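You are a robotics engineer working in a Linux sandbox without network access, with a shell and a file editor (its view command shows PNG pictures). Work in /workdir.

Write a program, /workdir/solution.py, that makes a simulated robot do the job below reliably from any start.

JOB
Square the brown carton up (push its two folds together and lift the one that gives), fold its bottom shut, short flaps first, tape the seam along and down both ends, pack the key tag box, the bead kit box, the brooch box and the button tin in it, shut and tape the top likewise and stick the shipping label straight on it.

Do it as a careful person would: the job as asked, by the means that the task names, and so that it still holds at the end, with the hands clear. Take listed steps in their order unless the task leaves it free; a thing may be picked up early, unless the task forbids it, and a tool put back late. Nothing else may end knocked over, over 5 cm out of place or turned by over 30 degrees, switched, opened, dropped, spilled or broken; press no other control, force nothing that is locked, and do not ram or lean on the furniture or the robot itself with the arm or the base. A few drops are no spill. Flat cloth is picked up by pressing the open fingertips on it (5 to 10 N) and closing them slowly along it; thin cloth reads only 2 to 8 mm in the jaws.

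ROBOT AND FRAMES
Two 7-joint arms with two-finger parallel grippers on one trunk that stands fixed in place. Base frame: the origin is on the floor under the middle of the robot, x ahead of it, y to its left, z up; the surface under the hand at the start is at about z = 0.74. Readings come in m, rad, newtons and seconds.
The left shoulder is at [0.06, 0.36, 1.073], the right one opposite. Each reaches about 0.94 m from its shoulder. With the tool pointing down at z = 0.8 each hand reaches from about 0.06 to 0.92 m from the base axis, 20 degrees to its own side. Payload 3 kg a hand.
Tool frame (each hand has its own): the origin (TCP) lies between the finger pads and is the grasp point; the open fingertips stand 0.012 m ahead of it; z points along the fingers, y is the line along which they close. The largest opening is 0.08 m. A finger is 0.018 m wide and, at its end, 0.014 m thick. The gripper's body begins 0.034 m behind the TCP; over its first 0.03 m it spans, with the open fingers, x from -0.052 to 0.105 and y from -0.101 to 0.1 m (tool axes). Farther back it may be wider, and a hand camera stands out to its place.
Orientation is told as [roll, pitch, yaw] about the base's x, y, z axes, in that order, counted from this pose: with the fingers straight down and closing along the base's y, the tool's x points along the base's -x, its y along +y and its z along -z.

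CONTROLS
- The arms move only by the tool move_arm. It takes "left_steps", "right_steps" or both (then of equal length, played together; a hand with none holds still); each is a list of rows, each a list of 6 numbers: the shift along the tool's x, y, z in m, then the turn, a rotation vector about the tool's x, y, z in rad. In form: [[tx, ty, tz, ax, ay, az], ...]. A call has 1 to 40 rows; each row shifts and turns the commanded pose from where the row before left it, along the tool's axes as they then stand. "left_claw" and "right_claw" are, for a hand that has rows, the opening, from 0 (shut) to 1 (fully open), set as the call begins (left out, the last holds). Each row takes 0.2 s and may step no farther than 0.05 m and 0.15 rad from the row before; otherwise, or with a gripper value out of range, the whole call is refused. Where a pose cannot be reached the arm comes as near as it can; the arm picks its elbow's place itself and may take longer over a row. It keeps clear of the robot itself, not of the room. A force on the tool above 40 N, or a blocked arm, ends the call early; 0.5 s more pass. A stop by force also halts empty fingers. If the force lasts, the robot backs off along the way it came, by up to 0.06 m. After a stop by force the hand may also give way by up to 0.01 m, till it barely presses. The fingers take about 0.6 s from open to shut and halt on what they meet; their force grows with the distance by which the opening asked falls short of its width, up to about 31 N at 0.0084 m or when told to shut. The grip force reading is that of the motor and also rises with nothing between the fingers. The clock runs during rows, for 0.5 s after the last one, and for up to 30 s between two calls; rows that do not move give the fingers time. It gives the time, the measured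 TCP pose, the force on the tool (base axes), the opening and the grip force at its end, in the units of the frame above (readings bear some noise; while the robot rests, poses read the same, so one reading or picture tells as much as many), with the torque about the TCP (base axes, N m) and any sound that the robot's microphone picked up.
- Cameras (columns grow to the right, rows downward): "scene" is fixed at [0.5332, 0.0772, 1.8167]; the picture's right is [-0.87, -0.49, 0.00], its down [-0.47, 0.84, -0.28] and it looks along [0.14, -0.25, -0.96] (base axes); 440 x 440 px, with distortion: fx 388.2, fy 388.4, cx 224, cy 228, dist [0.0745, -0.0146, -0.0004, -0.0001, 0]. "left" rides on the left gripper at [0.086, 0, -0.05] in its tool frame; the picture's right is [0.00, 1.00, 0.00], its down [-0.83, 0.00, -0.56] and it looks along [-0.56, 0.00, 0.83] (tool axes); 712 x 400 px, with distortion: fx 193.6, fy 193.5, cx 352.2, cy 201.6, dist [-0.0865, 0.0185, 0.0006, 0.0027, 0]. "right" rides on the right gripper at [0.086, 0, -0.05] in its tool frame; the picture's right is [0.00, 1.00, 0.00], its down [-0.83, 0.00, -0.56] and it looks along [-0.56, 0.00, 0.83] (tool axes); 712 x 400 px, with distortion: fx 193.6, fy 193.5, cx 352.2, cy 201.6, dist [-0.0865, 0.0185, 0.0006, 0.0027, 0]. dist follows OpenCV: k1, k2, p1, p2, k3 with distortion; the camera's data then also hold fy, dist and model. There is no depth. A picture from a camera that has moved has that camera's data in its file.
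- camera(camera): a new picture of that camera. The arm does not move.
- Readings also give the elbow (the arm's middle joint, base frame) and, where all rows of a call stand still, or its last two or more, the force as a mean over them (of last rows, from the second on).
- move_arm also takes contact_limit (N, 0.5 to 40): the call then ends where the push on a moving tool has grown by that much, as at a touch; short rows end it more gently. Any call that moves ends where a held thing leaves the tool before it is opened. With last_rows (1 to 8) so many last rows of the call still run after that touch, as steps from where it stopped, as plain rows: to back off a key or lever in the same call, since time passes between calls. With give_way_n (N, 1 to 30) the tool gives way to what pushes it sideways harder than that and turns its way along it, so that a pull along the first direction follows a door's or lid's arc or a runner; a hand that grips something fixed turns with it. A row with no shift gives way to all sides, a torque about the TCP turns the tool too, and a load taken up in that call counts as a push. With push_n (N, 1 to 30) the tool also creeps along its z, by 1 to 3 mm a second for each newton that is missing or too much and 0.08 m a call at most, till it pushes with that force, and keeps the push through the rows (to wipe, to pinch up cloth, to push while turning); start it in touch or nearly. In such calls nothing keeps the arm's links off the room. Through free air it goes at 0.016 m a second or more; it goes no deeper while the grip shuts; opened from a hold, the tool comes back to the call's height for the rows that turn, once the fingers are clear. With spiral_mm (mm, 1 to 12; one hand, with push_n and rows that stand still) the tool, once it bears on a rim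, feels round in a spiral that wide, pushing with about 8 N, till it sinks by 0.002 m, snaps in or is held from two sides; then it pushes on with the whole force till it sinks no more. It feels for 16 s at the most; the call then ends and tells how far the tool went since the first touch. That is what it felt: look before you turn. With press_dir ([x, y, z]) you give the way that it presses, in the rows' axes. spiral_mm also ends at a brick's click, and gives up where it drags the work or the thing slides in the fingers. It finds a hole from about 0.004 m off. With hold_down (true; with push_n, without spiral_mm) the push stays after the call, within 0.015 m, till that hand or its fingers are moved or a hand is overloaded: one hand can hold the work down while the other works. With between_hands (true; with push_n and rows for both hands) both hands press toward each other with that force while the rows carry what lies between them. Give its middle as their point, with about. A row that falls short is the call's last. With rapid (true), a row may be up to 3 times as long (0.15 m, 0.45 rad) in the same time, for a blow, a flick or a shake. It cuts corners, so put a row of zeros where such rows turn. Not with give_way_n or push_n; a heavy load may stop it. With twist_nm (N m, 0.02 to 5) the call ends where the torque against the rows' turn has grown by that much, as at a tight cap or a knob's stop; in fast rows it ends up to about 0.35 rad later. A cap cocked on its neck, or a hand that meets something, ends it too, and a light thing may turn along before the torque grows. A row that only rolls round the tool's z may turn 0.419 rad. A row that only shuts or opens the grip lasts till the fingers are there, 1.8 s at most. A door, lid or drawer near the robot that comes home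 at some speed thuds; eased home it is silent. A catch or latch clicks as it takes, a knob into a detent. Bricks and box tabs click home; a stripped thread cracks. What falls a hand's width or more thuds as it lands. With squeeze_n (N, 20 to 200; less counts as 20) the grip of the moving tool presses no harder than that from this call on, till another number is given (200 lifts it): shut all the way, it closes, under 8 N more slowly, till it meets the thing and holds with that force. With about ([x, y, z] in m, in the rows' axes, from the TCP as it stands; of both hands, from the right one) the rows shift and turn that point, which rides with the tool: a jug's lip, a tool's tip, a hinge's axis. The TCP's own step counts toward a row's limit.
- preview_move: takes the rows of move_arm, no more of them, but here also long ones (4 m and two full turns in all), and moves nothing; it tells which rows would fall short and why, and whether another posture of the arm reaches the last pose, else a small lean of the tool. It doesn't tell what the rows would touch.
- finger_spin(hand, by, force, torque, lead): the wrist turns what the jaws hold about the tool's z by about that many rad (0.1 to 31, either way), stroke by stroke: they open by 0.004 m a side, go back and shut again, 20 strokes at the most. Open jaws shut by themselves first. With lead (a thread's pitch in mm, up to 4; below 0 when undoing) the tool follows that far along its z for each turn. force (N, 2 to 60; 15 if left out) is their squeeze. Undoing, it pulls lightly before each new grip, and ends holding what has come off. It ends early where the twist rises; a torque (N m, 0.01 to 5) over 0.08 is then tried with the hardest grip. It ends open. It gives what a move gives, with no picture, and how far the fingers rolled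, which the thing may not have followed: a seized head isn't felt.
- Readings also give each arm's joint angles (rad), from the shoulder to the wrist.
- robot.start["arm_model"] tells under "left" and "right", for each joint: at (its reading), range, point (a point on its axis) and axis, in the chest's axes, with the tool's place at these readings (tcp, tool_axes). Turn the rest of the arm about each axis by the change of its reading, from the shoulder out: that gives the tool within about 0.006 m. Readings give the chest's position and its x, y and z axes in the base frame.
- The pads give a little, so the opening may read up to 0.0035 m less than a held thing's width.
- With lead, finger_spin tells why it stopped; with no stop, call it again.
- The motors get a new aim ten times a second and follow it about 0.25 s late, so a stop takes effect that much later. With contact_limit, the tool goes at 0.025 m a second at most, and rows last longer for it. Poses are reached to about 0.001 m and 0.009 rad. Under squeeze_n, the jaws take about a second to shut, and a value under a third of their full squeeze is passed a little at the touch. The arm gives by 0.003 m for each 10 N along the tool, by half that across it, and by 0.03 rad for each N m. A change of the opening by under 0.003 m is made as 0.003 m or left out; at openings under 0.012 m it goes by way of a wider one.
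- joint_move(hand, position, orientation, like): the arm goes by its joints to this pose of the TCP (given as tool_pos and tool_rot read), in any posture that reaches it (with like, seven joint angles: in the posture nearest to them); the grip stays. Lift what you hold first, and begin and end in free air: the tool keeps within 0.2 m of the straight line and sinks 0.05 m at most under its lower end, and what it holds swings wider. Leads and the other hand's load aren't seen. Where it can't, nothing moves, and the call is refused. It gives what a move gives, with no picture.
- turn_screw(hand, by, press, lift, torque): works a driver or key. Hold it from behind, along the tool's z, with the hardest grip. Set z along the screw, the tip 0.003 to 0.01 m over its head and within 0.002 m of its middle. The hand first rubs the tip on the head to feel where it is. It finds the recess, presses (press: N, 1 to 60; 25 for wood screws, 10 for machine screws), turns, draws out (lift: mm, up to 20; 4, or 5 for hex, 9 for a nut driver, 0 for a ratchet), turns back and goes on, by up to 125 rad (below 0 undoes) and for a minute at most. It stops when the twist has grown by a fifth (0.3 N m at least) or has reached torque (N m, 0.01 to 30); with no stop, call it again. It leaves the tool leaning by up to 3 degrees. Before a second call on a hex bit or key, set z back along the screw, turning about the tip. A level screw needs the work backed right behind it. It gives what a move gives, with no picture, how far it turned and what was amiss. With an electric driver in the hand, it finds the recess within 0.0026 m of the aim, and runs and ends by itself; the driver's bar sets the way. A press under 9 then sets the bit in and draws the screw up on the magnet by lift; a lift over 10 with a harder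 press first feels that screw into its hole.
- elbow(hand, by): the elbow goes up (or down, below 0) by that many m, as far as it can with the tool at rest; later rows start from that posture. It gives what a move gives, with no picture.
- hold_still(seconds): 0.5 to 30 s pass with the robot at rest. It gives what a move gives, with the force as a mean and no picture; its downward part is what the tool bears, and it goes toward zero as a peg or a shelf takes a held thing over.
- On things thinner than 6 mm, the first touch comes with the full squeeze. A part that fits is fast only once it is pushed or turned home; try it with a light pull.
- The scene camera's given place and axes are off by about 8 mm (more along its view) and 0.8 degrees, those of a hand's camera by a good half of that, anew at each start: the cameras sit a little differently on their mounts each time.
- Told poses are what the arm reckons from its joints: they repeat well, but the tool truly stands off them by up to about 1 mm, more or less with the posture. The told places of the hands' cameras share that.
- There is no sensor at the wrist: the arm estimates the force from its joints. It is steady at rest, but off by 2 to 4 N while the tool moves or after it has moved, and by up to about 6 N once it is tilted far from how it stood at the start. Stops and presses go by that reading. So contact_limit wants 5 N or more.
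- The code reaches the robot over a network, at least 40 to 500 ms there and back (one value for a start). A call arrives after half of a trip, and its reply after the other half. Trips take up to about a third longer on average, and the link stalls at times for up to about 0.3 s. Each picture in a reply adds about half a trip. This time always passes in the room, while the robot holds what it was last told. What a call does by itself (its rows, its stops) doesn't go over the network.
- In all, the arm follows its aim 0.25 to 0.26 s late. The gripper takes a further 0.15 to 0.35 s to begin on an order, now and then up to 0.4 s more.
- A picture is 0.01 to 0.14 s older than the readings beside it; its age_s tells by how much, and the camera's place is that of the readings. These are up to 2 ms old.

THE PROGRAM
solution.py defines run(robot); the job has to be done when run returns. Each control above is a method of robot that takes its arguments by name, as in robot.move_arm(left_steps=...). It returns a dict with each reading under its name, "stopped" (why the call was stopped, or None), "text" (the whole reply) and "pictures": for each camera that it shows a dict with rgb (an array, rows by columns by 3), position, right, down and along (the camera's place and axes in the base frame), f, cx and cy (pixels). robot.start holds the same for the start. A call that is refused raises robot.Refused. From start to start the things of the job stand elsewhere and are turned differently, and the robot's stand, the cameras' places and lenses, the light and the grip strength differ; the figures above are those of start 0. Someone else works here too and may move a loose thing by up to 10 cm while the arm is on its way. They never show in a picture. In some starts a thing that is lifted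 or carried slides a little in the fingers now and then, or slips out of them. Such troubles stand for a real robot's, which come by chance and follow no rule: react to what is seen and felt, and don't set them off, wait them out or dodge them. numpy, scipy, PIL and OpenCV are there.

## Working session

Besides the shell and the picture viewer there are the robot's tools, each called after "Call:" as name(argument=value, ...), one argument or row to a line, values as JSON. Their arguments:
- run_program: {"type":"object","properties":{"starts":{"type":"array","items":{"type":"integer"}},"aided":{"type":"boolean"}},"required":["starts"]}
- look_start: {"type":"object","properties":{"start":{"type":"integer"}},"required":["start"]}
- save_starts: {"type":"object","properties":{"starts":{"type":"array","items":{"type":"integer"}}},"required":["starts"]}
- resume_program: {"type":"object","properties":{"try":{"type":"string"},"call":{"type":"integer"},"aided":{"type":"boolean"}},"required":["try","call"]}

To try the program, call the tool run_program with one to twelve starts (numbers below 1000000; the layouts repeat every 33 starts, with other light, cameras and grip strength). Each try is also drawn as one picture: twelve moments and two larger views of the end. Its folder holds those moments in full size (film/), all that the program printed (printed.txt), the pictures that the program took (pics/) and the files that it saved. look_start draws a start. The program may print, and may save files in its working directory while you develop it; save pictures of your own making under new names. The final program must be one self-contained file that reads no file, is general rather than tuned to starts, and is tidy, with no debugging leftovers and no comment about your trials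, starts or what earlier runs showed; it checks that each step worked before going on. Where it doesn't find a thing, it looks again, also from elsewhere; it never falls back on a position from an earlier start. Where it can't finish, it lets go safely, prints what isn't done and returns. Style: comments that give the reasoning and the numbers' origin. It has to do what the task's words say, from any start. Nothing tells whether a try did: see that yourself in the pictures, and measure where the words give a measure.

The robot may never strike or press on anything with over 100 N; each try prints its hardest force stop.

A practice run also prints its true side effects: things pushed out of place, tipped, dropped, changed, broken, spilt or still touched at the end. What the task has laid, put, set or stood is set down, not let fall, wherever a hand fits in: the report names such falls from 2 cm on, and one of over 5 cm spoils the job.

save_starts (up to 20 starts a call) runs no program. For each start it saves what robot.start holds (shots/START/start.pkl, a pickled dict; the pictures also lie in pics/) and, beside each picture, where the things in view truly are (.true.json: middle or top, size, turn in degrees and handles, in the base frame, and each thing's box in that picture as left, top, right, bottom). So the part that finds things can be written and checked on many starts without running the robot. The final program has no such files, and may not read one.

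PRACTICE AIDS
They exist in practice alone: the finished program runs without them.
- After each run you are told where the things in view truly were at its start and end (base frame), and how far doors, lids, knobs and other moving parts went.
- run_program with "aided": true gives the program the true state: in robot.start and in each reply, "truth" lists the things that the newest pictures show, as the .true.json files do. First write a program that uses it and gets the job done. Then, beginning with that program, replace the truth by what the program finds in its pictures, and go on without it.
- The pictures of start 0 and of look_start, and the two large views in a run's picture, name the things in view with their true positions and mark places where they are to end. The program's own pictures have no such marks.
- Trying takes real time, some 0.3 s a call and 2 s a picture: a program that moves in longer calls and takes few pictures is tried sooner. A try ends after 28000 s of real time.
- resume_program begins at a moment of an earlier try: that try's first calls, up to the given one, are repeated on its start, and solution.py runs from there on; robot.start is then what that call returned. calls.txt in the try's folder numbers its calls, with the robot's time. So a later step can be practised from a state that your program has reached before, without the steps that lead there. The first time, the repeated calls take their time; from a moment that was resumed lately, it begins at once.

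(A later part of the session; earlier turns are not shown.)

```bash
cd /workdir; cat src/d_eyes.py
```

```text
# ---------------------------------------------------------------- seeing
# A colour is told by its tint: the logarithms of red over green and of blue over green, less the table's.
# That takes out shade and the camera's colour cast. The tints below were measured on the things.

TINTS = {'table': (0, 0), 'white': (0.125, -0.13), 'brown': (0.34, -0.445), 'green': (-0.15, -0.23),
         'purple': (0.29, 0.23), 'pink': (0.45, 0.01), 'yellow': (0.23, -0.545), 'red': (1.13, -0.23),
         'orange': (0.58, -1.12)}
CELL = 0.005
GRID = np.stack(np.meshgrid(np.arange(0.3, 1.1, CELL), np.arange(-0.85, 0.6, CELL), indexing='ij'), -1)
PADS = vec(0, 0.0325, 0.1018)           # the middle between the open fingers' pads in a rightly set camera's frame
CUBE = np.array([(x, y, z) for x in (-1, 1) for y in (-1, 1) for z in (-1, 1)])


def cell_of(place):
    return tuple(np.round((place - GRID[0, 0]) / CELL).astype(int))


def block(frame, middle, half):
    return at(frame, middle + CUBE * half)


def drum(frame, middle, radius, half):
    return at(frame, [middle + vec(radius * cosd(a), radius * sind(a), z) for a in range(0, 360, 15)
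                      for z in (-half, half)])


def carton_shape(box, skew=0., upper=(0, 0, 0, 0), lower=(0, 0, 0, 0)):
    """The walls and flaps, with the end walls turned by `skew` and the flaps folded in by those angles."""
    panels, across = [], vec(sind(skew), cosd(skew), 0)
    for (x, y), *folds in zip(FLAPS.values(), upper, lower):
        middle = vec(x * (END - CARD / 2), 0, 0) + y * (SIDE - CARD / 2) * across
        along, half = (across, SIDE) if x else (vec(1, 0, 0), END)
        outward = np.cross(along, UP) * (x or -y)
        panels.append(block(box @ pose(middle, axes(UP, along)), 0, (half, CARD / 2, HGT / 2)))
        for fold, up in zip(folds, (UP, -UP)):
            flap = pose(middle + up * HGT / 2, axes(up * cosd(fold) - outward * sind(fold), along))
            panels.append(block(box @ flap, UP * FLAP / 2, (half - CARD, CARD / 2, FLAP / 2)))
    return panels


def flat_shape(flat):
    """The walls, and the flaps, which are a little narrower. It rests 2 degrees open, which lifts the right fold."""
    fold, crease, gap = (LEN + WID) / 2, (LEN - WID) / 2, WID * sind(2)
    return [at(flat, [(x, y, z) for y in (-half, half) for x, z in (
        (-fold - beyond, 0), (-fold - beyond, 2 * CARD), (-crease, 2 * CARD + gap), (fold + beyond, 2 * CARD + gap),
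        (fold + beyond, gap), (crease, 0))]) for beyond, half in ((0.002, HGT / 2), (-0.001, HGT / 2 + FLAP))]


def gun_shape(gun):
    """Handle, roll, the bright plate under them, and the roller with the tape that runs to it."""
    plate = ((-0.042, -0.032), (-0.042, 0.024), (0.068, 0.024), (0.15, -0.046), (0.145, -0.055))
    return [block(gun, HANDLE, (0.0665, 0.011, 0.014)), drum(gun, ROLL, ROLL_RADIUS, 0.025),
            at(gun, [(x, y, z) for x, y in plate for z in (-0.029, -0.027)]),
            np.vstack([drum(gun, ROLLER, ROLLER_RADIUS, 0.027), block(gun, (0.05, -0.04, 0), (0, 0.005, 0.025))])]


class View:
    """A picture from a hand's camera."""

    def __init__(self, hand, picture, mounts, table=None):
        self.hand, self.mounts, self.found = hand, mounts, {}
        self.told = pose(picture['position'], axes(picture['along'], picture['right']))
        self.focal, self.middle = vec(picture['f'], picture['fy']), vec(picture['cx'], picture['cy'])
        self.lens = picture['dist']
        logs = np.log(cv2.GaussianBlur(np.asarray(picture['rgb'], np.float32), (0, 0), 0.7) + 4)
        colours = np.dstack([logs[..., 0] - logs[..., 1], logs[..., 2] - logs[..., 1], logs.mean(2)])
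        if table is None:
            # The table is the bluest of what fills much of the middle of the work area.
            seen = self.read(colours, self.pixels(np.insert(GRID[52:110, 50:250], 2, TABLE, 2))).reshape(-1, 3)
            seen = seen[np.isfinite(seen[:, 0])]
            table = np.median(seen[seen[:, 1] - seen[:, 0] > np.median(seen[:, 1] - seen[:, 0])], 0)
        self.table, self.tint, self.light = table, (colours - table)[..., :2], np.exp(colours[..., 2] - table[2])

    def bearings(self, points, mounts=None):
        """Where the points lie on a plane 1 m before the camera."""
        mount = (mounts or self.mounts)[self.hand]
        local = at(inv(self.told @ placed(PADS + mount[:3], Rotation.from_rotvec(mount[3:]).as_matrix(), PADS)), points)
        return local[..., :2] / np.maximum(local[..., 2:], 1e-3)

    def pixels(self, points, mounts=None):
        x, y = np.moveaxis(self.bearings(points, mounts), -1, 0)
        k1, k2, p1, p2, k3 = self.lens
        r2 = x * x + y * y
        gain = 1 + r2 * (k1 + r2 * (k2 + r2 * k3))
        return self.middle + self.focal * np.stack([x * gain + 2 * p1 * x * y + p2 * (r2 + 2 * x * x),
                                                    y * gain + 2 * p2 * x * y + p1 * (r2 + 2 * y * y)], -1)

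    @staticmethod
    def read(image, pixels):
        """The image's values at a table of pixels; not a number outside it."""
        return cv2.remap(np.asarray(image, np.float32), np.clip(pixels, -9, 9999).astype(np.float32), None,
                         cv2.INTER_LINEAR, borderValue=(np.nan,) * 4)

    def shows(self, colour):
        """Where the picture is nearer to that colour than to any other."""
        if not self.found:
            nearest = np.argmin([((self.tint - tint) ** 2).sum(2) for tint in TINTS.values()], 0)
            self.found = {name: nearest == i for i, name in enumerate(TINTS)}
            # Black has any tint. It is told from shade by being less than half as bright as things near it.
            self.found['black'] = self.light < 0.42 * ndimage.maximum_filter(self.light, 41)
        return self.found[colour]

    def toward(self, *colours):
        """How far each pixel lies on the way from the table's colour to one of those."""
        return np.max([self.tint @ vec(*TINTS[name]) / np.sum(np.square(TINTS[name])) for name in colours], 0)

    def outline(self, solids):
        """Points on the outline of convex solids, as weights of their corners, and the outward directions."""
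        corners, first = np.vstack(solids), np.cumsum([0] + [len(solid) for solid in solids])
        plane = self.bearings(corners) * self.focal
        hulls = [n + cv2.convexHull(plane[n:m].astype(np.float32), returnPoints=False)[:, 0]
                 for n, m in zip(first, first[1:])]
        begin, end = np.concatenate(hulls), np.concatenate([np.roll(hull, -1) for hull in hulls])
        lengths = np.linalg.norm(plane[end] - plane[begin], axis=1) + 1e-9
        outward = (plane[end] - plane[begin])[:, ::-1] * (1, -1) / lengths[:, None]
        counts = np.minimum(np.round(lengths / 4), 60).astype(int)
        edge = np.repeat(np.arange(len(begin)), counts)
        share = ((np.arange(len(edge)) - np.repeat(np.cumsum(counts) - counts, counts) + 0.5) / counts[edge])[:, None]
        ends = np.eye(len(corners))[begin[edge]], np.eye(len(corners))[end[edge]]
        weights = (1 - share) * ends[0] + share * ends[1]
        # A point is on the outline if the place 1.5 pixels outside it lies in no solid.
        beyond = (self.bearings(weights @ corners) * self.focal + 1.5 * outward[edge]) @ outward.T
        beyond -= (plane[begin] * outward).sum(1)
        free = (np.maximum.reduceat(beyond, np.cumsum([0] + [len(hull) for hull in hulls[:-1]]), 1) > 0).all(1)
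        way = self.pixels((weights + 0.01 * (ends[1] - ends[0])) @ corners) - self.pixels(weights @ corners)
        return weights[free], (way[:, ::-1] * (1, -1) / np.linalg.norm(way + 1e-12, axis=1)[:, None])[free]

    def edges(self, solids, evidence, reach):
        """Seeks the edge, where `evidence` falls from 1 to 0, within `reach` steps of each outline point. A step
        is a pixel, or 0.002 m where that is more. Gives the points' weights, their outward steps, by how many
        of those the edges lie out, and how many were sought."""
        weights, outward = self.outline(solids)
        if not len(weights):
            return weights, outward, np.zeros(0), 0
        points, steps = weights @ np.vstack(solids), np.arange(-reach - 3, reach + 4)
        zoom = np.maximum(1, 0.002 * self.focal[0] / np.linalg.norm(points - self.told[:3, 3], axis=1))[:, None]
        profile = self.read(evidence, self.pixels(points)[:, None] + (outward * zoom)[:, None] * steps[:, None])
        stretch = np.lib.stride_tricks.sliding_window_view(profile, 6, 1)
        inner, here, after, outer = stretch[..., :3].max(2), stretch[..., 2], stretch[..., 3], stretch[..., 3:].min(2)
        half = (inner + outer) / 2
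        crossing = (inner > 0.65) & (here >= half) & (after < half) & (outer < 0.3 * np.maximum(inner, 1))
        offsets = np.where(crossing, steps[2:-3] + (here - half) / np.where(crossing, here - after, 1), np.inf)
        offsets = offsets[np.arange(len(offsets)), np.abs(offsets).argmin(1)]
        hit = np.isfinite(offsets)
        return weights[hit], (outward / zoom)[hit], offsets[hit], np.isfinite(profile[:, reach + 3]).sum()


def fit(views, evidence, shape, guess, doubt, reaches=(16, 10, 6, 4, 3, 2), calibrate=False):
    """Changes the numbers `guess`, each uncertain by its `doubt`, till the outline of shape(numbers) lies on the
    edges in the views. Gives the numbers and the share of the outline that lies within a pixel of an edge.
    One more number is fitted, the fringe that blur adds to an outline, and on demand the cameras' mounts."""
    mounts, size = views[0].mounts, len(guess)
    if calibrate:
        guess, doubt = np.r_[(guess, *mounts.values())], np.r_[doubt, np.tile(np.repeat((0.0002, 0.006), 3), 2)]
    guess, doubt = np.r_[guess, 0], np.r_[doubt, 0.2]
    numbers, support = guess, 0.

    def mounted(trial):
        return dict(zip(HANDS, trial[size:-1].reshape(2, 6))) if calibrate else mounts

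    def outwardness(trial):
        corners = np.vstack(shape(trial[:size]))
        return trial[-1] + np.concatenate([(view.pixels(weights @ corners, mounted(trial)) * outward).sum(1)
                                           for view, (weights, outward, _, _) in zip(views, found)])

    for reach in reaches:
        solids = shape(numbers[:size])
        found = [view.edges(solids, image, reach) for view, image in zip(views, evidence)]
        offsets, before = np.concatenate([edges[2] for edges in found]) - numbers[-1], outwardness(numbers)
        if len(offsets) < 8:
            return numbers[:size], 0.
        slopes = np.column_stack([(outwardness(numbers + step) - before) * 100 for step in np.diag(doubt / 100)])
        change = np.zeros(len(numbers))
        for _ in range(6):
            # Edges far off the outline belong to something else, and weigh little.
            weighted = slopes.T / (1 + ((offsets - slopes @ change) / (reach / 4)) ** 2)
            change = np.linalg.solve(weighted @ slopes + np.eye(len(numbers)),
                                     weighted @ offsets - (numbers - guess) / doubt)
        numbers = numbers + change * doubt
        mounts.update(mounted(numbers))
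        support = np.sum(np.abs(offsets - slopes @ change) < 1) / sum(edges[3] for edges in found)
    return numbers[:size], support


def best_fit(views, evidence, shape, guesses, doubt):
    tried = [fit(views, evidence, shape, guess, doubt, (16, 8, 4, 2)) for guess in guesses]
    return fit(views, evidence, shape, max(tried, key=lambda result: result[1])[0], doubt, (4, 3, 2))


def share_of(views, colours, height):
    """For each place of GRID at that height, the share of the views that show one of the colours there."""
    layers = []
    for view in views:
        pixels = view.pixels(np.insert(GRID, 2, height, 2))
        aside, down = np.moveaxis((pixels - view.middle) / view.focal, -1, 0)
        hidden = (down > 0.28) & (np.abs(aside) > 0.28) | (down > 0.8)      # by the open fingers, by the hand
        hidden |= np.linalg.norm(GRID - view.told[:2, 3], axis=2) > 0.65     # too far off to tell
        layers.append(np.where(hidden, np.nan, view.read(np.any([view.shows(name) for name in colours], 0), pixels)))
    return np.nansum(layers, 0) / np.maximum(np.isfinite(layers).sum(0), 1)


def camera_shift(views):
    """How far the camera of these views sits off its told place. What is dark in all of them is the pads of the
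    open fingers, 0.08 m apart; their inner and upper edges give the middle between them."""
    light, view, corners = np.max([view.light for view in views], 0), views[0], []
    for side in (-1, 1):
        left, top = (view.middle + (88 * side - 42, 35)).astype(int)
        window = light[top:top + 100, left:left + 85]
        rows, columns = np.nonzero(largest(ndimage.binary_opening(window < 1.45 * np.percentile(window, 6), iterations=2)))
        corners.append((left + side * (side * columns).min(), top + rows.min()))
    rays = cv2.undistortPoints(((corners - view.middle) / view.focal)[:, None], np.eye(3), np.array(view.lens))[:, 0]
    shift = PADS - 0.08 / (rays[1, 0] - rays[0, 0]) * np.r_[rays.mean(0), 1]
    return shift if np.linalg.norm(shift) < 0.018 and abs(rays[1, 1] - rays[0, 1]) < 0.02 else np.zeros(3)


def largest(mask):
    parts = ndimage.label(mask)[0]
    return parts == np.bincount(parts[mask], minlength=2)[1:].argmax() + 1


def find_table(views):
    """The places of GRID on the table. What lies on it may cut its bare surface into several parts."""
    parts = ndimage.label(ndimage.binary_opening(share_of(views, ['table'], TABLE) > 0.45, iterations=3))[0]
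    bare = (parts > 0) & (np.bincount(parts.ravel())[parts] * CELL ** 2 > 0.015)
    hull = cv2.convexHull(np.argwhere(bare)[:, ::-1].astype(np.int32))
    return cv2.fillConvexPoly(np.zeros(bare.shape, np.uint8), hull, 1) > 0


def find_leaflet(views, table, label):
    """The room that the leaflet takes, as a box, if there is one. All views agree on white along its foot."""
    white = (share_of(views, ['white'], TABLE) > 0.75) & ndimage.binary_erosion(table, iterations=4)
    white &= np.linalg.norm(GRID - label[:2, 3], axis=2) > 0.16
    foot = GRID[ndimage.binary_opening(white, np.ones((2, 20)))]        # longer than any label on the goods
    if not len(foot):
        return []
    low, high = foot.min(0), foot.max(0)
    frame = pose((low[0], (low[1] + high[1]) / 2, TABLE), turn((0, 1, 0), 15))      # it leans back
    return [(frame @ pose((0.15, 0, 0.2)), (0.15, (high[1] - low[1]) / 2, 0.25))]


def patches(views, colour, height, size):
    return ndimage.gaussian_filter(share_of(views, [colour], height), 0.4 * size / CELL)


def peaks(score, region):
    """The two or three places that score best in the region or up to 0.04 m outside it."""
    tops = (score == ndimage.maximum_filter(score, 15)) & ndimage.binary_dilation(region, iterations=8)
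    best = np.argsort(-score[tops])[:3]
    return [place for place, value in zip(GRID[tops][best], score[tops][best]) if value >= 0.2 * score[tops].max()]


def located(views, evidence, shape, height, guesses, least, calibrate=False):
    """The level pose at that height in which a rigid shape fits the views, or None if it has less support than
    `least`. Many views agree less well than one, but they don't agree by chance either, so less is asked of them."""
    def placed_shape(numbers):
        return shape(level(*numbers[:2], height, numbers[2]))
    if not guesses:
        return None
    numbers, support = best_fit(views, evidence, placed_shape, guesses, (0.03, 0.03, 20))
    if calibrate and support > 0.1:
        numbers, support = fit(views, evidence, placed_shape, numbers, (0.03, 0.03, 20), calibrate=True)
    return level(*numbers[:2], height, numbers[2]) if support >= least / len(views) ** 0.25 else None


def find_flat(views, table, known=None):
    """The flat carton. When it is found for the first time, the cameras' mounts are fitted along with it."""
    evidence = [view.toward('brown') for view in views]
    places = peaks(patches(views, 'brown', TABLE + 0.01, 0.25), table)[:1]
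    flat = located(views, evidence, flat_shape, TABLE,
                   [(*place, yaw) for place in places for yaw in range(-180, 0, 15)], 0.15)
    if flat is None:
        return None

    # The dark slits between the upper flaps lie a short wall's width from the fold that gives.
    def slit_light(frame):
        points = at(frame, [[((WID - LEN) / 2 + x, y, 0.012) for x in sweep(-0.008, 0.008, 0.001)]
                            for y in (-0.11, -0.09, -0.07, 0.07, 0.09, 0.11)])
        lines = np.vstack([view.read(view.light, view.pixels(points)) for view in views])
        return np.nanmean(lines.min(1) / lines.max(1))
    flat = min((flat, flat @ level(0, 0, 0, 180)), key=slit_light if known is None else partial(angle_between, known))
    return located(views, evidence, flat_shape, TABLE, [(*flat[:2, 3], heading(flat[:3, 0]))], 0.3, known is None)


def good_shape(name, half, good):
    """The tin's side mirrors the table; only the yellow paper on its lid stands out."""
    return [drum(good, UP * half[2], 0.0235, 0.0003) if name == 'button tin' else block(good, 0, half)]


def find_good(views, table, name, half):
    """One of the goods as it lies on the table with those half sizes."""
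    colour, tin = GOODS[name][0], name == 'button tin'
    places = peaks(patches(views, colour, TABLE + 1.6 * half[2], 2 * half[0]), table)
    return located(views, [view.toward(colour) if tin else np.linalg.norm(view.tint, axis=2) / 0.24 for view in views],
                   partial(good_shape, name, half), TABLE + half[2],
                   [(*place, yaw) for place in places for yaw in range(-90, 90, 180 if tin else 20)], 0.6)


def find_fallen_good(views, table, name):
    """One of the goods however it lies or leans. It may touch others, so only its own colour counts."""
    def frame(numbers):
        return pose(numbers[:3], Rotation.from_rotvec(numbers[3:], degrees=True).as_matrix())
    colour, half = GOODS[name]
    heights = TABLE + sweep(0.02, 0.1, 0.01)
    # A patch of that colour counts for less if there is more round it, as on a wall.
    score = np.array([patches(views, colour, z, half[1]) - patches(views, colour, z, 0.15) for z in heights])
    middles = [(*place, heights[score[(slice(None), *cell_of(place))].argmax()])
               for place in peaks(score.max(0), ndimage.binary_erosion(table, iterations=10))]
    evidence = [ndimage.gaussian_filter(1. * ndimage.binary_fill_holes(view.shows(colour)), 0.7) for view in views]
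    # A box looks the same after a half turn, so turns of up to a quarter either way are enough.
    guesses = [(*middle, *spin) for middle in middles for spin in product(sweep(-72, 72, 36), repeat=3)]
    if not guesses:
        return None
    numbers, support = best_fit(views, evidence, lambda numbers: good_shape(name, half, frame(numbers)), guesses,
                                (0.02, 0.02, 0.02, 15, 15, 15))
    return frame(numbers) if support >= 0.4 else None


def find_gun(views, table):
    rolls = peaks(patches(views, 'orange', TABLE + 0.04, 0.11) * patches(views, 'red', TABLE + 0.055, 0.07), table)
    guesses = [(*(roll - (turn(UP, yaw) @ ROLL)[:2]), yaw) for roll in rolls[:1] for yaw in range(-180, 180, 15)]
    return located(views, [1.3 * view.toward('red', 'orange') for view in views], lambda gun: gun_shape(gun)[:2],
                   TABLE + GUN_MIDDLE, guesses, 0.42)


def find_fallen_gun(views, table):
    """The gun however it lies or stands. Its handle is one of the straight bars on which the views agree to be red."""
    def frame(numbers):
        return placed(numbers[:3], Rotation.from_euler('ZYX', numbers[3:], degrees=True).as_matrix(), HANDLE)
    heights = TABLE + sweep(0.02, 0.25, 0.01)
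    red = np.dstack([share_of(views, ['red', 'pink'], height) * table for height in heights])
    cells = np.argwhere(red > max(red.max() - 0.4, 0.3))
    if not len(cells):
        return None
    middles = np.c_[GRID[tuple(cells[:, :2].T)], heights[cells[:, 2]]][::len(cells) // 1500 + 1]
    reds = [ndimage.gaussian_filter(1. * view.shows('red') + view.shows('pink'), 2) for view in views]

    def redness(yaw, pitch):
        bars = middles[:, None] + np.outer(sweep(-0.06, 0.06, 0.012), frame((0, 0, 0, yaw, pitch, 0))[:3, 0])
        return np.nansum([view.read(image, view.pixels(bars)) for view, image in zip(views, reds)], (0, 2))
    ways = list(product(range(0, 180, 10), range(-60, 61, 15)))
    scores, guesses = np.array([redness(*way) for way in ways]), []
    for _ in range(3):
        way, best = np.unravel_index(scores.argmax(), scores.shape)
        (yaw, pitch), middle = ways[way], middles[best]
        guesses += [(*middle, *ahead, roll) for ahead in ((yaw, pitch), (yaw + 180, -pitch)) for roll in range(0, 360, 30)]
        scores[:, np.linalg.norm(middles - middle, axis=1) < 0.07] = 0
    # Handle and roll are found by their colours. Only the whole outline tells surely which way up they are.
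    coloured, doubt = [1.3 * view.toward('red', 'orange') for view in views], (0.02, 0.02, 0.02, 10, 10, 15)
    rough = [fit(views, coloured, lambda numbers: gun_shape(frame(numbers))[:2], guess, doubt, (16, 8, 4))[0]
             for guess in guesses]
    numbers, support = best_fit(views, [np.linalg.norm(view.tint, axis=2) / 0.24 for view in views],
                                lambda numbers: gun_shape(frame(numbers)), rough, doubt)
    return frame(numbers) if support >= 0.4 and gun_points(frame(numbers))[:, 2].min() > TABLE - 0.015 else None


def find_label(views, table):
    """The label on its feeder, with x running away from the robot: the feeder holds the near end out."""
    blank, dark = patches(views, 'white', LABEL_HEIGHT, 0.05), patches(views, 'black', LABEL_HEIGHT, 0.11)
    places = peaks(blank ** 3 * dark ** 1.5, table)
    # Closing the print up leaves a blank sheet, and the feeder has a third of the paper's brightness.
    sheets = [ndimage.grey_closing(view.light, 3) for view in views]
    evidence = [(sheet / ndimage.maximum_filter(sheet, 15) - 0.33) / 0.67 for sheet in sheets]
    return located(views, evidence, lambda frame: [block(frame, 0, (*LABEL, 0.0002))], LABEL_HEIGHT,
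                   [(*place, yaw) for place in places for yaw in range(-75, 90, 15)], 0.5)


def find_carton(views, frame_of, guess, uppers, lower):
    """The squared-up carton near the level pose `guess`; frame_of(level pose, skew) gives the box's frame, and
    `uppers` are the ways in which the upper flaps may stand, the likeliest first. Gives the level pose, the skew
    and the flaps' angles, or None."""
    def shape(numbers):
        return carton_shape(frame_of(level(*numbers[:2], guess[2, 3], numbers[2]), numbers[3]), numbers[3],
                            numbers[4:], lower)
    evidence, doubt = [view.toward('brown') for view in views], (0.03, 0.03, 15, 8, 5, 5, 5, 5)
    firsts = [np.r_[guess[:2, 3], heading(guess[:3, 0]), 0, upper] for upper in uppers]
    # A flap that stands before other card makes no difference to the outline, and then the likeliest way counts.
    tried = [fit(views, evidence, shape, first, doubt) for first in firsts]
    numbers, support = max(tried, key=lambda result: result[1] + 0.03 * (result is tried[0]))
    if support < 0.4:
        shifts = [(x, y, 0, 0, 0, 0, 0, 0) for x in sweep(-0.1, 0.1, 0.05) for y in sweep(-0.1, 0.1, 0.05)]
        numbers, support = best_fit(views, evidence, shape, [first + shift for first in firsts for shift in shifts], doubt)
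    return (level(*numbers[:2], guess[2, 3], numbers[2]), numbers[3], numbers[4:]) if support >= 0.3 else None


def taped(views, box, end):
    """Whether tape lies on both sides of that half of the seam. It is redder than the card by 0.2, except where a
    lamp is mirrored in it, which is never at the same place in two views."""
    points = at(box, [[(end * x, y, TOP) for x in sweep(0, 0.1, 0.01)] for y in (-0.008, 0.008, -0.05, 0.05)])
    reds = [view.read(view.tint[..., 0], view.pixels(points)) for view in views]
    return np.any([red[:2] > red[2:] + 0.07 for red in reds], 0).mean() > 0.85


def in_box(view, box, name):
    """How many square millimetres of the box's opening show the colour of one of the goods."""
    x, y = np.meshgrid(sweep(-0.085, 0.085, 0.001), sweep(-0.068, 0.068, 0.001))
    layer = view.read(view.shows(GOODS[name][0]), view.pixels(at(box, np.dstack([x, y, 0 * x + HGT / 2]))))
    return ndimage.binary_opening(layer > 0.5).sum()


def on_feeder(view, label):
    """Whether the label is still in its place. The bare feeder is half as bright as the table, the paper is brighter."""
    points = [[(x, y, 0) for x in sweep(-0.02, 0.05, 0.005)] for y in sweep(-0.03, 0.03, 0.005)]
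    return np.nanmedian(view.read(view.light, view.pixels(at(label, points)))) > 0.8


def find_stuck_label(views, goal):
    """The label on the box. Paper and print are bluer than card and tape."""
    card, paper = TINTS['brown'][1], TINTS['white'][1]
    return located(views, [np.clip((view.tint[..., 1] - card) / (paper - card), 0, 1) for view in views],
                   lambda frame: [block(frame, 0, (*LABEL, 0.0002))], goal[2, 3], [(*goal[:2, 3], heading(goal[:3, 0]))], 0.5)
```

```bash
cd /workdir; nproc; cat tmp/world.py | head -150; cat dev/drive.py
```

```text
2
"""whole job on the kinematic mock: world.py first last seed layouts..."""
import os; os.environ['OMP_NUM_THREADS']=os.environ['OPENBLAS_NUM_THREADS']='1'
exec(open('/workdir/tmp/mock.py').read())
import glob,re,traceback
HAVE={}
for f in sorted(glob.glob('/workdir/runs/*/state_01.pkl')): HAVE[int(re.search(r'start(\d+)',f).group(1))%33]=f.split('/')[3]
JOB=None
def where():
    st=[f for f in traceback.extract_stack() if f.filename.endswith('e_job.py') and f.name in Job.__dict__ and f.name not in('attempt',)]
    return '<'.join(f.name for f in st[::-1][:2])
class World(Mock):
    def reply(s):
        r=Mock.reply(s); r['text']='heard: rip'
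        for h in HANDS: r[h+'_gripper_force']=20*(s.held.get(h,0)>0)
        return r
    held={}
    def move_arm(s,**k):
        s.tag=where(); T0=dict(s.T); r=Mock.move_arm(s,**k); job=JOB
        for h in HANDS:
            if k.get(h+'_claw')==0 and k.get('squeeze_n') and 'label' not in s.tag: s.w[h]=s.held[h]=0.022 if h=='right' else 2*GOODS[s.picking][1][1]
            elif k.get(h+'_claw',0)>0: s.held[h]=0
            if h+'_steps' not in k: continue
            T=T0[h]; things={'feeder':job.fixtures0[0],**{'leaflet':b for b in job.leaflet},**{n:(p,GOODS[n][1]) for n,p in job.goods.items() if not(h=='left' and n==s.picking)}}
            if 'lay_label' in s.tag and h=='left': del things['feeder']
            if 'gun' not in s.tag and 'tape' not in s.tag: things['gun']=job.fixtures0[1]; things['handle']=job.fixtures0[2]
            if job.box is not None and re.match('pick|put_aside|take_gun|grip_gun|put_gun|look|retire|approach',s.tag) and T[2,3]>job.box[2,3]+TOP+FLAP or job.box is not None and re.match('pick|put_aside|take_gun|grip_gun|put_gun',s.tag): things['box']=(job.box,(END,SIDE,TOP+FLAP*(min(job.flaps)<30)))
            P=[]
            for row in k[h+'_steps']:
                T=T@pose(row[:3],Rotation.from_rotvec(row[3:]).as_matrix()); P.append(at(T,hand_points(s.w[h] if not k.get(h+'_claw')==0 else 0)))
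                if s.held.get(h) and h=='right' and 'run_tape' not in s.tag: P.append(gun_points(T@inv(GUN_GRIP)))
            P=np.vstack(P)
            for n,b in things.items():
                c=clearance(P,[b])
                if c<0.003: s.hits.append((s.tag,h[0]+'/'+n,c))
        return s.reply()
def play(layout,first=1,last=10,seed=0,verbose=False):
    global JOB,find_good,find_gun,find_label,taped,in_box,on_feeder,find_stuck_label
    rng=np.random.default_rng(seed*100+layout)
    S=pickle.load(open('/workdir/runs/%s/state_01.pkl'%HAVE[layout],'rb'))
    job=JOB=Job.__new__(Job); job.__dict__.update(dict(leaflet=[],former=[],inside={},gun_state='at home',missed=[])); job.__dict__.update(S['job'])
    def jog(T,d,a): return level(*(T[:2,3]+rng.normal(0,d,2)),T[2,3],heading(T[:3,0])+rng.normal(0,a)) if T[2,2]>0.9 else T
    if seed:
        job.goods={n:jog(p,0.002,2) for n,p in job.goods.items()}; job.label=jog(job.label,0.002,1); job.gun=jog(job.gun,0.002,1); job.flat=jog(job.flat,0.002,1)
    R=job.robot=World(S['now'],S['aim'],verbose); R.held={}; R.hits=[]; R.picking=None; job.arms=Arms(R); job.arms.fixtures=job.fixtures0=job.fixtures()
    job.picture=lambda hand:None; job.views={}; job.see_flat=lambda v:job.flat; st=dict(runs=0,put=set(),aside=[])
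    def see_box(v): job.box=jog(job.box,0.003*bool(seed),1.5*bool(seed)); return job.box
    job.see_box=see_box
    def feel(hand,direction,force,give,reach): job.arms.move({hand:shifted(job.arms.aim[hand],0.008*direction)}); return 0.008
    job.feel=feel
    find_good=lambda v,t,n:job.goods[n]; find_gun=lambda v,t:job.gun; find_label=lambda v,t:job.label; on_feeder=lambda *a:False; find_stuck_label=lambda v,g:g
    taped=lambda v,b,end:st['runs']>=2 or st['runs']==1 and end>0
    in_box=lambda v,b,n:1000*(n in st['put'])
    def wrapped(name,before=None,after=None):
        f=getattr(job,name)
        def g(*a,**k):
            if before: before(*a)
            r=f(*a,**k)
            if after: after(*a)
            return r
        setattr(job,name,g)
    wrapped('run_tape',after=lambda:st.update(runs=st['runs']+1)); wrapped('tape',before=lambda:st.update(runs=0))
    wrapped('pick',before=lambda n,*a:setattr(R,'picking',n)); wrapped('put_in',after=lambda n,*a:st['put'].add(n))
    wrapped('put_aside',after=lambda n,*a:(st['aside'].append('%s(%.2f,%.2f)'%(n[:3],*job.goods[n][:2,3])),setattr(R,'picking',None)))
    out=[]; t0=time.time(); site=job.site
    for k,(name,step) in enumerate(job.steps()):
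        if k<first or k>last: continue
        R.picking=None
        try: step()
        except Trouble as e: out.append('FAILED %s: %s'%(name,e)); break
        if k==first: site=job.site
    flags={}
    def flag(key,v): flags[key]=min(flags.get(key,9),v)
    for n,tag,what,worst,free in R.notes:
        if worst[0]<(0.02 if 'lay_label' not in tag else -0.011): flag('%s gap %s/%s'%(tag if what=='move' else 'joint',*worst[1:]),worst[0])
        for h,(f,i) in free.items():
            if f<0.08: flag('%s %s free(%d)'%(tag,h[0],i),f)
    for tag,n,c in R.hits: flag('%s %s'%(tag,n),c)
    return '== %d/%d site %s %s %s (%.0fs)'%(layout,seed,np.round(site,2),' '.join(st['aside']),' '.join(out),time.time()-t0)+''.join('\n     %s %.3f'%kv for kv in flags.items())
def safe(a):
    try: return play(*a)
    except Exception: return '== %s CRASH %s'%(a,traceback.format_exc()[-700:])
if __name__=='__main__':
    from multiprocessing import Pool
    first,last=map(int,sys.argv[1:3]); seeds=list(map(int,sys.argv[3].split(','))); L=list(map(int,sys.argv[4:])) or sorted(HAVE)
    for r in Pool(os.cpu_count()).imap(safe,[(l,first,last,s) for l in L for s in seeds]): print(r,flush=True)
import base64, zlib, traceback, sys
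P=None; RECORD=[]; SUP=[0]; USE_TRUTH=False
def _wrapfit():
    global fit
    f=fit
    def g(*a,**k):
        r=f(*a,**k); SUP[0]=r[1]; return r
    fit=g
_wrapfit()
_picture=Job.picture
def picture(self,hand):
    v=_picture(self,hand); v.n=P.n; v.k=P.k-1; v.truth={n:P.truth[n] for n in P.fresh}; return v
Job.picture=picture
def seen_truth(views):
    T={}
    for v in views: T.update(getattr(v,'truth',{}))
    return T
def record(name,views,args,res):
    RECORD.append(dict(name=name,ordinals=[getattr(v,'k',0) for v in views],pics=[(getattr(v,'n',0),v.hand) for v in views],mounts={h:m.copy() for h,m in views[0].mounts.items()},tables={v.hand:v.table for v in views},args=args,res=res,truth=seen_truth(views)))
    pickle.dump(RECORD,open('record.pkl','wb'))
def errtext(F,c,yaw,per):
    if F is None: return 'NONE s%.2f'%SUP[0]
    return 'e %.1f %.1f %.1f s%.2f'%(*(1000*(F[:2,3]-np.array(c[:2]))),wrap(heading(F[:3,0])-yaw,per),SUP[0])
def rigid(fname,truthof):
    f=globals()[fname]
    def g(views,table,*a,**k):
        F=f(views,table,*a,**k); t=truthof(seen_truth(views),*a); record(fname,views,(a,k),F)
        log('  SEE#%d'%P.n,fname[5:],*a[:1]*(fname=='find_good'),'at',None if F is None else np.round(np.r_[F[:2,3],heading(F[:3,0])],3),errtext(F,*t) if t else 's%.2f'%SUP[0])
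        return F
    globals()[fname]=g
def t_flat(T):
    if 'brown carton' in T: t=T['brown carton']; return at(level(*t['centre'],t['yaw']),(0.075,0,0)),t['yaw'],360
def t_named(n,add=0,per=360):
    return lambda T:(T[n]['centre'],T[n]['yaw']+add,per) if n in T else None
rigid('find_flat',lambda T,*a:t_flat(T)); rigid('find_gun',t_named('red tape gun')); rigid('find_label',t_named('shipping label',90))
rigid('find_good',lambda T,n,h:t_named(n,90*('brooch' in n),180 if 'tin' not in n else 1e-3)(T))
_ffg=find_fallen_gun
def find_fallen_gun(views,table):
    F=_ffg(views,table); record('find_fallen_gun',views,(table,),F); t=seen_truth(views).get('red tape gun')
    log('  SEE#%d'%P.n,'fallen','NONE' if F is None else '%s ypr %s'%(fmt(np.round(F[:3,3],3)),fmt(np.round(Rotation.from_matrix(F[:3,:3]).as_euler('ZYX',degrees=True)))),'s%.2f'%SUP[0],'true',t and (t['centre'],t['yaw'],t['tilt']))
    return F
_ffo=find_fallen_good
def find_fallen_good(views,table,name):
    F=_ffo(views,table,name); record('find_fallen_good',views,(table,name),F); t=seen_truth(views).get(name)
    log('  SEE#%d'%P.n,'fallen',name,'NONE' if F is None else '%s x %s z %s'%(fmt(np.round(F[:3,3],3)),fmt(np.round(F[:3,0],2)),fmt(np.round(F[:3,2],2))),'s%.2f'%SUP[0],'true',t and (t['centre'],t['yaw'],t['tilt']))
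    return F
_way_home=Job.way_home
def way_home(self,gun,turning):
    p=_way_home(self,gun,turning)
    if p is None: log('  PLAN none')
    else:
        g=inv(gun)@p[1]; L=inv(self.gun)@p[-2]@inv(g); log('  PLAN grip',np.round(g[:3,3],3),'z',np.round(g[:3,2],2),'laid ypr',np.round(Rotation.from_matrix(L[:3,:3]).as_euler('ZYX',degrees=True)))
    return p
Job.way_home=way_home
def t_box(T,guess):
    c={n:np.array(T[n]['centre']) for n in ('brown carton','back wall','left wall','right wall') if n in T}
    if 'brown carton' in c and 'back wall' in c: m=(c['brown carton']+c['back wall'])/2
    elif 'left wall' in c and 'right wall' in c: m=(c['left wall']+c['right wall'])/2
    else: return None
    u=np.array(T['back wall']['pivot'])-c['back wall'] if 'back wall' in T else turn(UP,T['brown carton']['yaw'])[:,0] if 'brown carton' in T else c['right wall']-c['left wall']
    g=heading(guess[:3,0]); B=level(*m,g+wrap(heading(u)-g,180)); fl={}
    for n,t in T.items():
        if n.endswith('flap'):
            p=at(inv(B),t['pivot'])
            if p[2]>0.03: fl[max(FLAPS,key=lambda f:np.dot(FLAPS[f],p[:2]/(END,SIDE)))]=t['now']
    walls=[T[n]['now'] for n in ('left wall','back wall','right wall') if n in T]
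    return B,[fl.get(f,np.nan) for f in FLAPS],walls
_find_carton=find_carton
def find_carton(views,frame_of,guess,upper,lower):
    res=_find_carton(views,frame_of,guess,upper,lower); t=t_box(seen_truth(views),guess); lying=frame_of(guess,0)[2,2]<0.5
    record('find_carton',views,(lying,guess,np.array(upper),lower),res); upper=upper[0]
    out='NONE s%.2f'%SUP[0] if res is None else 'at %s skew %.0f flaps %s'%(fmt(np.round(np.r_[res[0][:2,3],heading(res[0][:3,0])],3)),res[1],fmt(np.round(res[2])))
    if t:
        B,fl,walls=t; out+=' '+errtext(None if res is None else res[0],B[:3,3],heading(B[:3,0]),180)+' true z%.3f %s walls %s'%(B[2,3],fmt(np.round(fl)),fmt(np.round(walls)))
        if USE_TRUTH:
            good=level(*B[:2,3],guess[2,3],heading(B[:3,0]))
            if res is None or distance(res[0],good)>0.004 or angle_between(res[0],good)>3: out+=' USED TRUTH'; res=(good,0,np.array(upper,float))
            if not lying: res=(res[0],res[1],np.where(np.isfinite(fl),fl,upper))
    elif res is not None: out+=' s%.2f'%SUP[0]
    log('  SEE#%d'%P.n,'tube' if lying else 'box',out)
    return res
def logged(fname,text):
    f=globals()[fname]
    def g(view,*a):
        r=f(view,*a); V=[view] if isinstance(view,View) else list(view); record(fname,V,a,r); log('  CHECK#%d'%P.n,fname,text(view,r,*a)); return r
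    globals()[fname]=g
def _t(views,r,box,end):
    points = at(box, [[(end * x, y, TOP) for x in sweep(0, 0.1, 0.01)] for y in (-0.008, 0.008, -0.05, 0.05)])
    reds = [view.read(view.tint[..., 0], view.pixels(points)) for view in views]
    return '%d %s share %.2f'%(end,r,np.any([red[:2] > red[2:] + 0.07 for red in reds], 0).mean())
logged('taped',_t)
logged('in_box',lambda view,r,box,name:'%s %d'%(name[:4],r))
logged('on_feeder',lambda view,r,label:'%s %.2f'%(r,np.nanmedian(view.read(view.light,view.pixels(at(label,[[(x,y,0) for x in sweep(-0.02,0.05,0.005)] for y in sweep(-0.03,0.03,0.005)]))))))
logged('find_stuck_label',lambda V,r,goal:'NONE s%.2f'%SUP[0] if r is None else 'off %s %.1f s%.2f'%(fmt(np.round((inv(goal)@r)[:2,3],3)),heading((inv(goal)@r)[:3,0]),SUP[0]))
_run_tape=Job.run_tape
def gun_in_hand(self,tag):
    P.camera(camera='right')
    if 'red tape gun' in P.fresh:
        t=P.truth['red tape gun']; G=self.arms.measured('right')@inv(GUN_GRIP)
        log('  INHAND#%d'%P.n,tag,np.round(1000*at(inv(G),t['centre']),1),'tilt',t['tilt'],'told %.1f'%np.degrees(np.arccos(G[2,2])))
def run_tape(self):
    gun_in_hand(self,'before'); _run_tape(self); gun_in_hand(self,'after')
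Job.run_tape=run_tape
def save_state(job,k):
    d={n:v for n,v in job.__dict__.items() if n not in ('robot','arms','views')}
    pickle.dump(dict(job=d,tables=[v.table for v in job.views.values()],aim=job.arms.aim,now={k:v for k,v in job.arms.now.items() if k not in('pictures','truth')},n=P.n,step=k),open('state_%02d.pkl'%k,'wb'))
def restore(robot):
    global P
    S=pickle.loads(zlib.decompress(base64.b64decode(STATE))) if STATE else None
    P=Proxy(robot,S['n'] if S else 0)
    if S:
        job=Job.__new__(Job); job.__dict__.update(dict(leaflet=[],former=[],inside={},gun_state='at home',missed=[],handled=None,half={n:h for n,(_,h) in GOODS.items()})); job.__dict__.update(S['job']); job.robot=P; P.start=S['now']; job.arms=Arms(P); job.arms.aim=S['aim']; job.arms.fixtures=job.fixtures() if S['step'] else []; job.__dict__.setdefault('needed',work_points()+(*job.site,0))
        job.views={h:type('V',(),dict(table=t)) for h,t in zip(HANDS,S['tables'])}
        for h in HANDS: job.picture(h)
    else: job=Job(P)
    return job,S
def run(robot):
    job,S=restore(robot)
    for k,(name,step) in enumerate(job.steps()):
        if S and k<S['step'] or k>LAST: continue
        save_state(job,k); log('STEP',k,name,'call',P.n,'t%.0f'%job.arms.now['time_s'],'site',job.site)
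        def watched():
            try: step()
            except Exception as e:
                log('FAILED',name,repr(e)[:120],' < '.join('%s:%d'%(f.name,f.lineno) for f in traceback.extract_tb(e.__traceback__)[::-1][:5])); P.tell('scene'); FAILS.extend([k]*(not isinstance(e,Slipped)))
                if FAILS.count(k)>=GIVE_UP or not isinstance(e,Trouble): raise SystemError(repr(e)[:100])
                raise
        try:
            if not job.attempt(name,watched): log('GAVE UP'); return
        except SystemError as e:
            log('GAVE UP'); print('GAVE UP',name,e); return
        if k==0: log('  mounts',*[np.round(m*(1e3,1e3,1e3,57.3,57.3,57.3),2) for m in job.mounts.values()],'front %.3f'%job.front,*[np.round(np.r_[at(F,(-.15,0,-.2))[:2],h[1]],3) for F,h in job.leaflet])
    save_state(job,min(k,LAST)+1); log('DONE t%.0f'%job.arms.now['time_s'])
FAILS=[]; GIVE_UP=3
def print(*a,**k):
    import builtins
    builtins.print(*([x[:110] if isinstance(x,str) else x for x in a] if 'file' not in k else a),**k)
```

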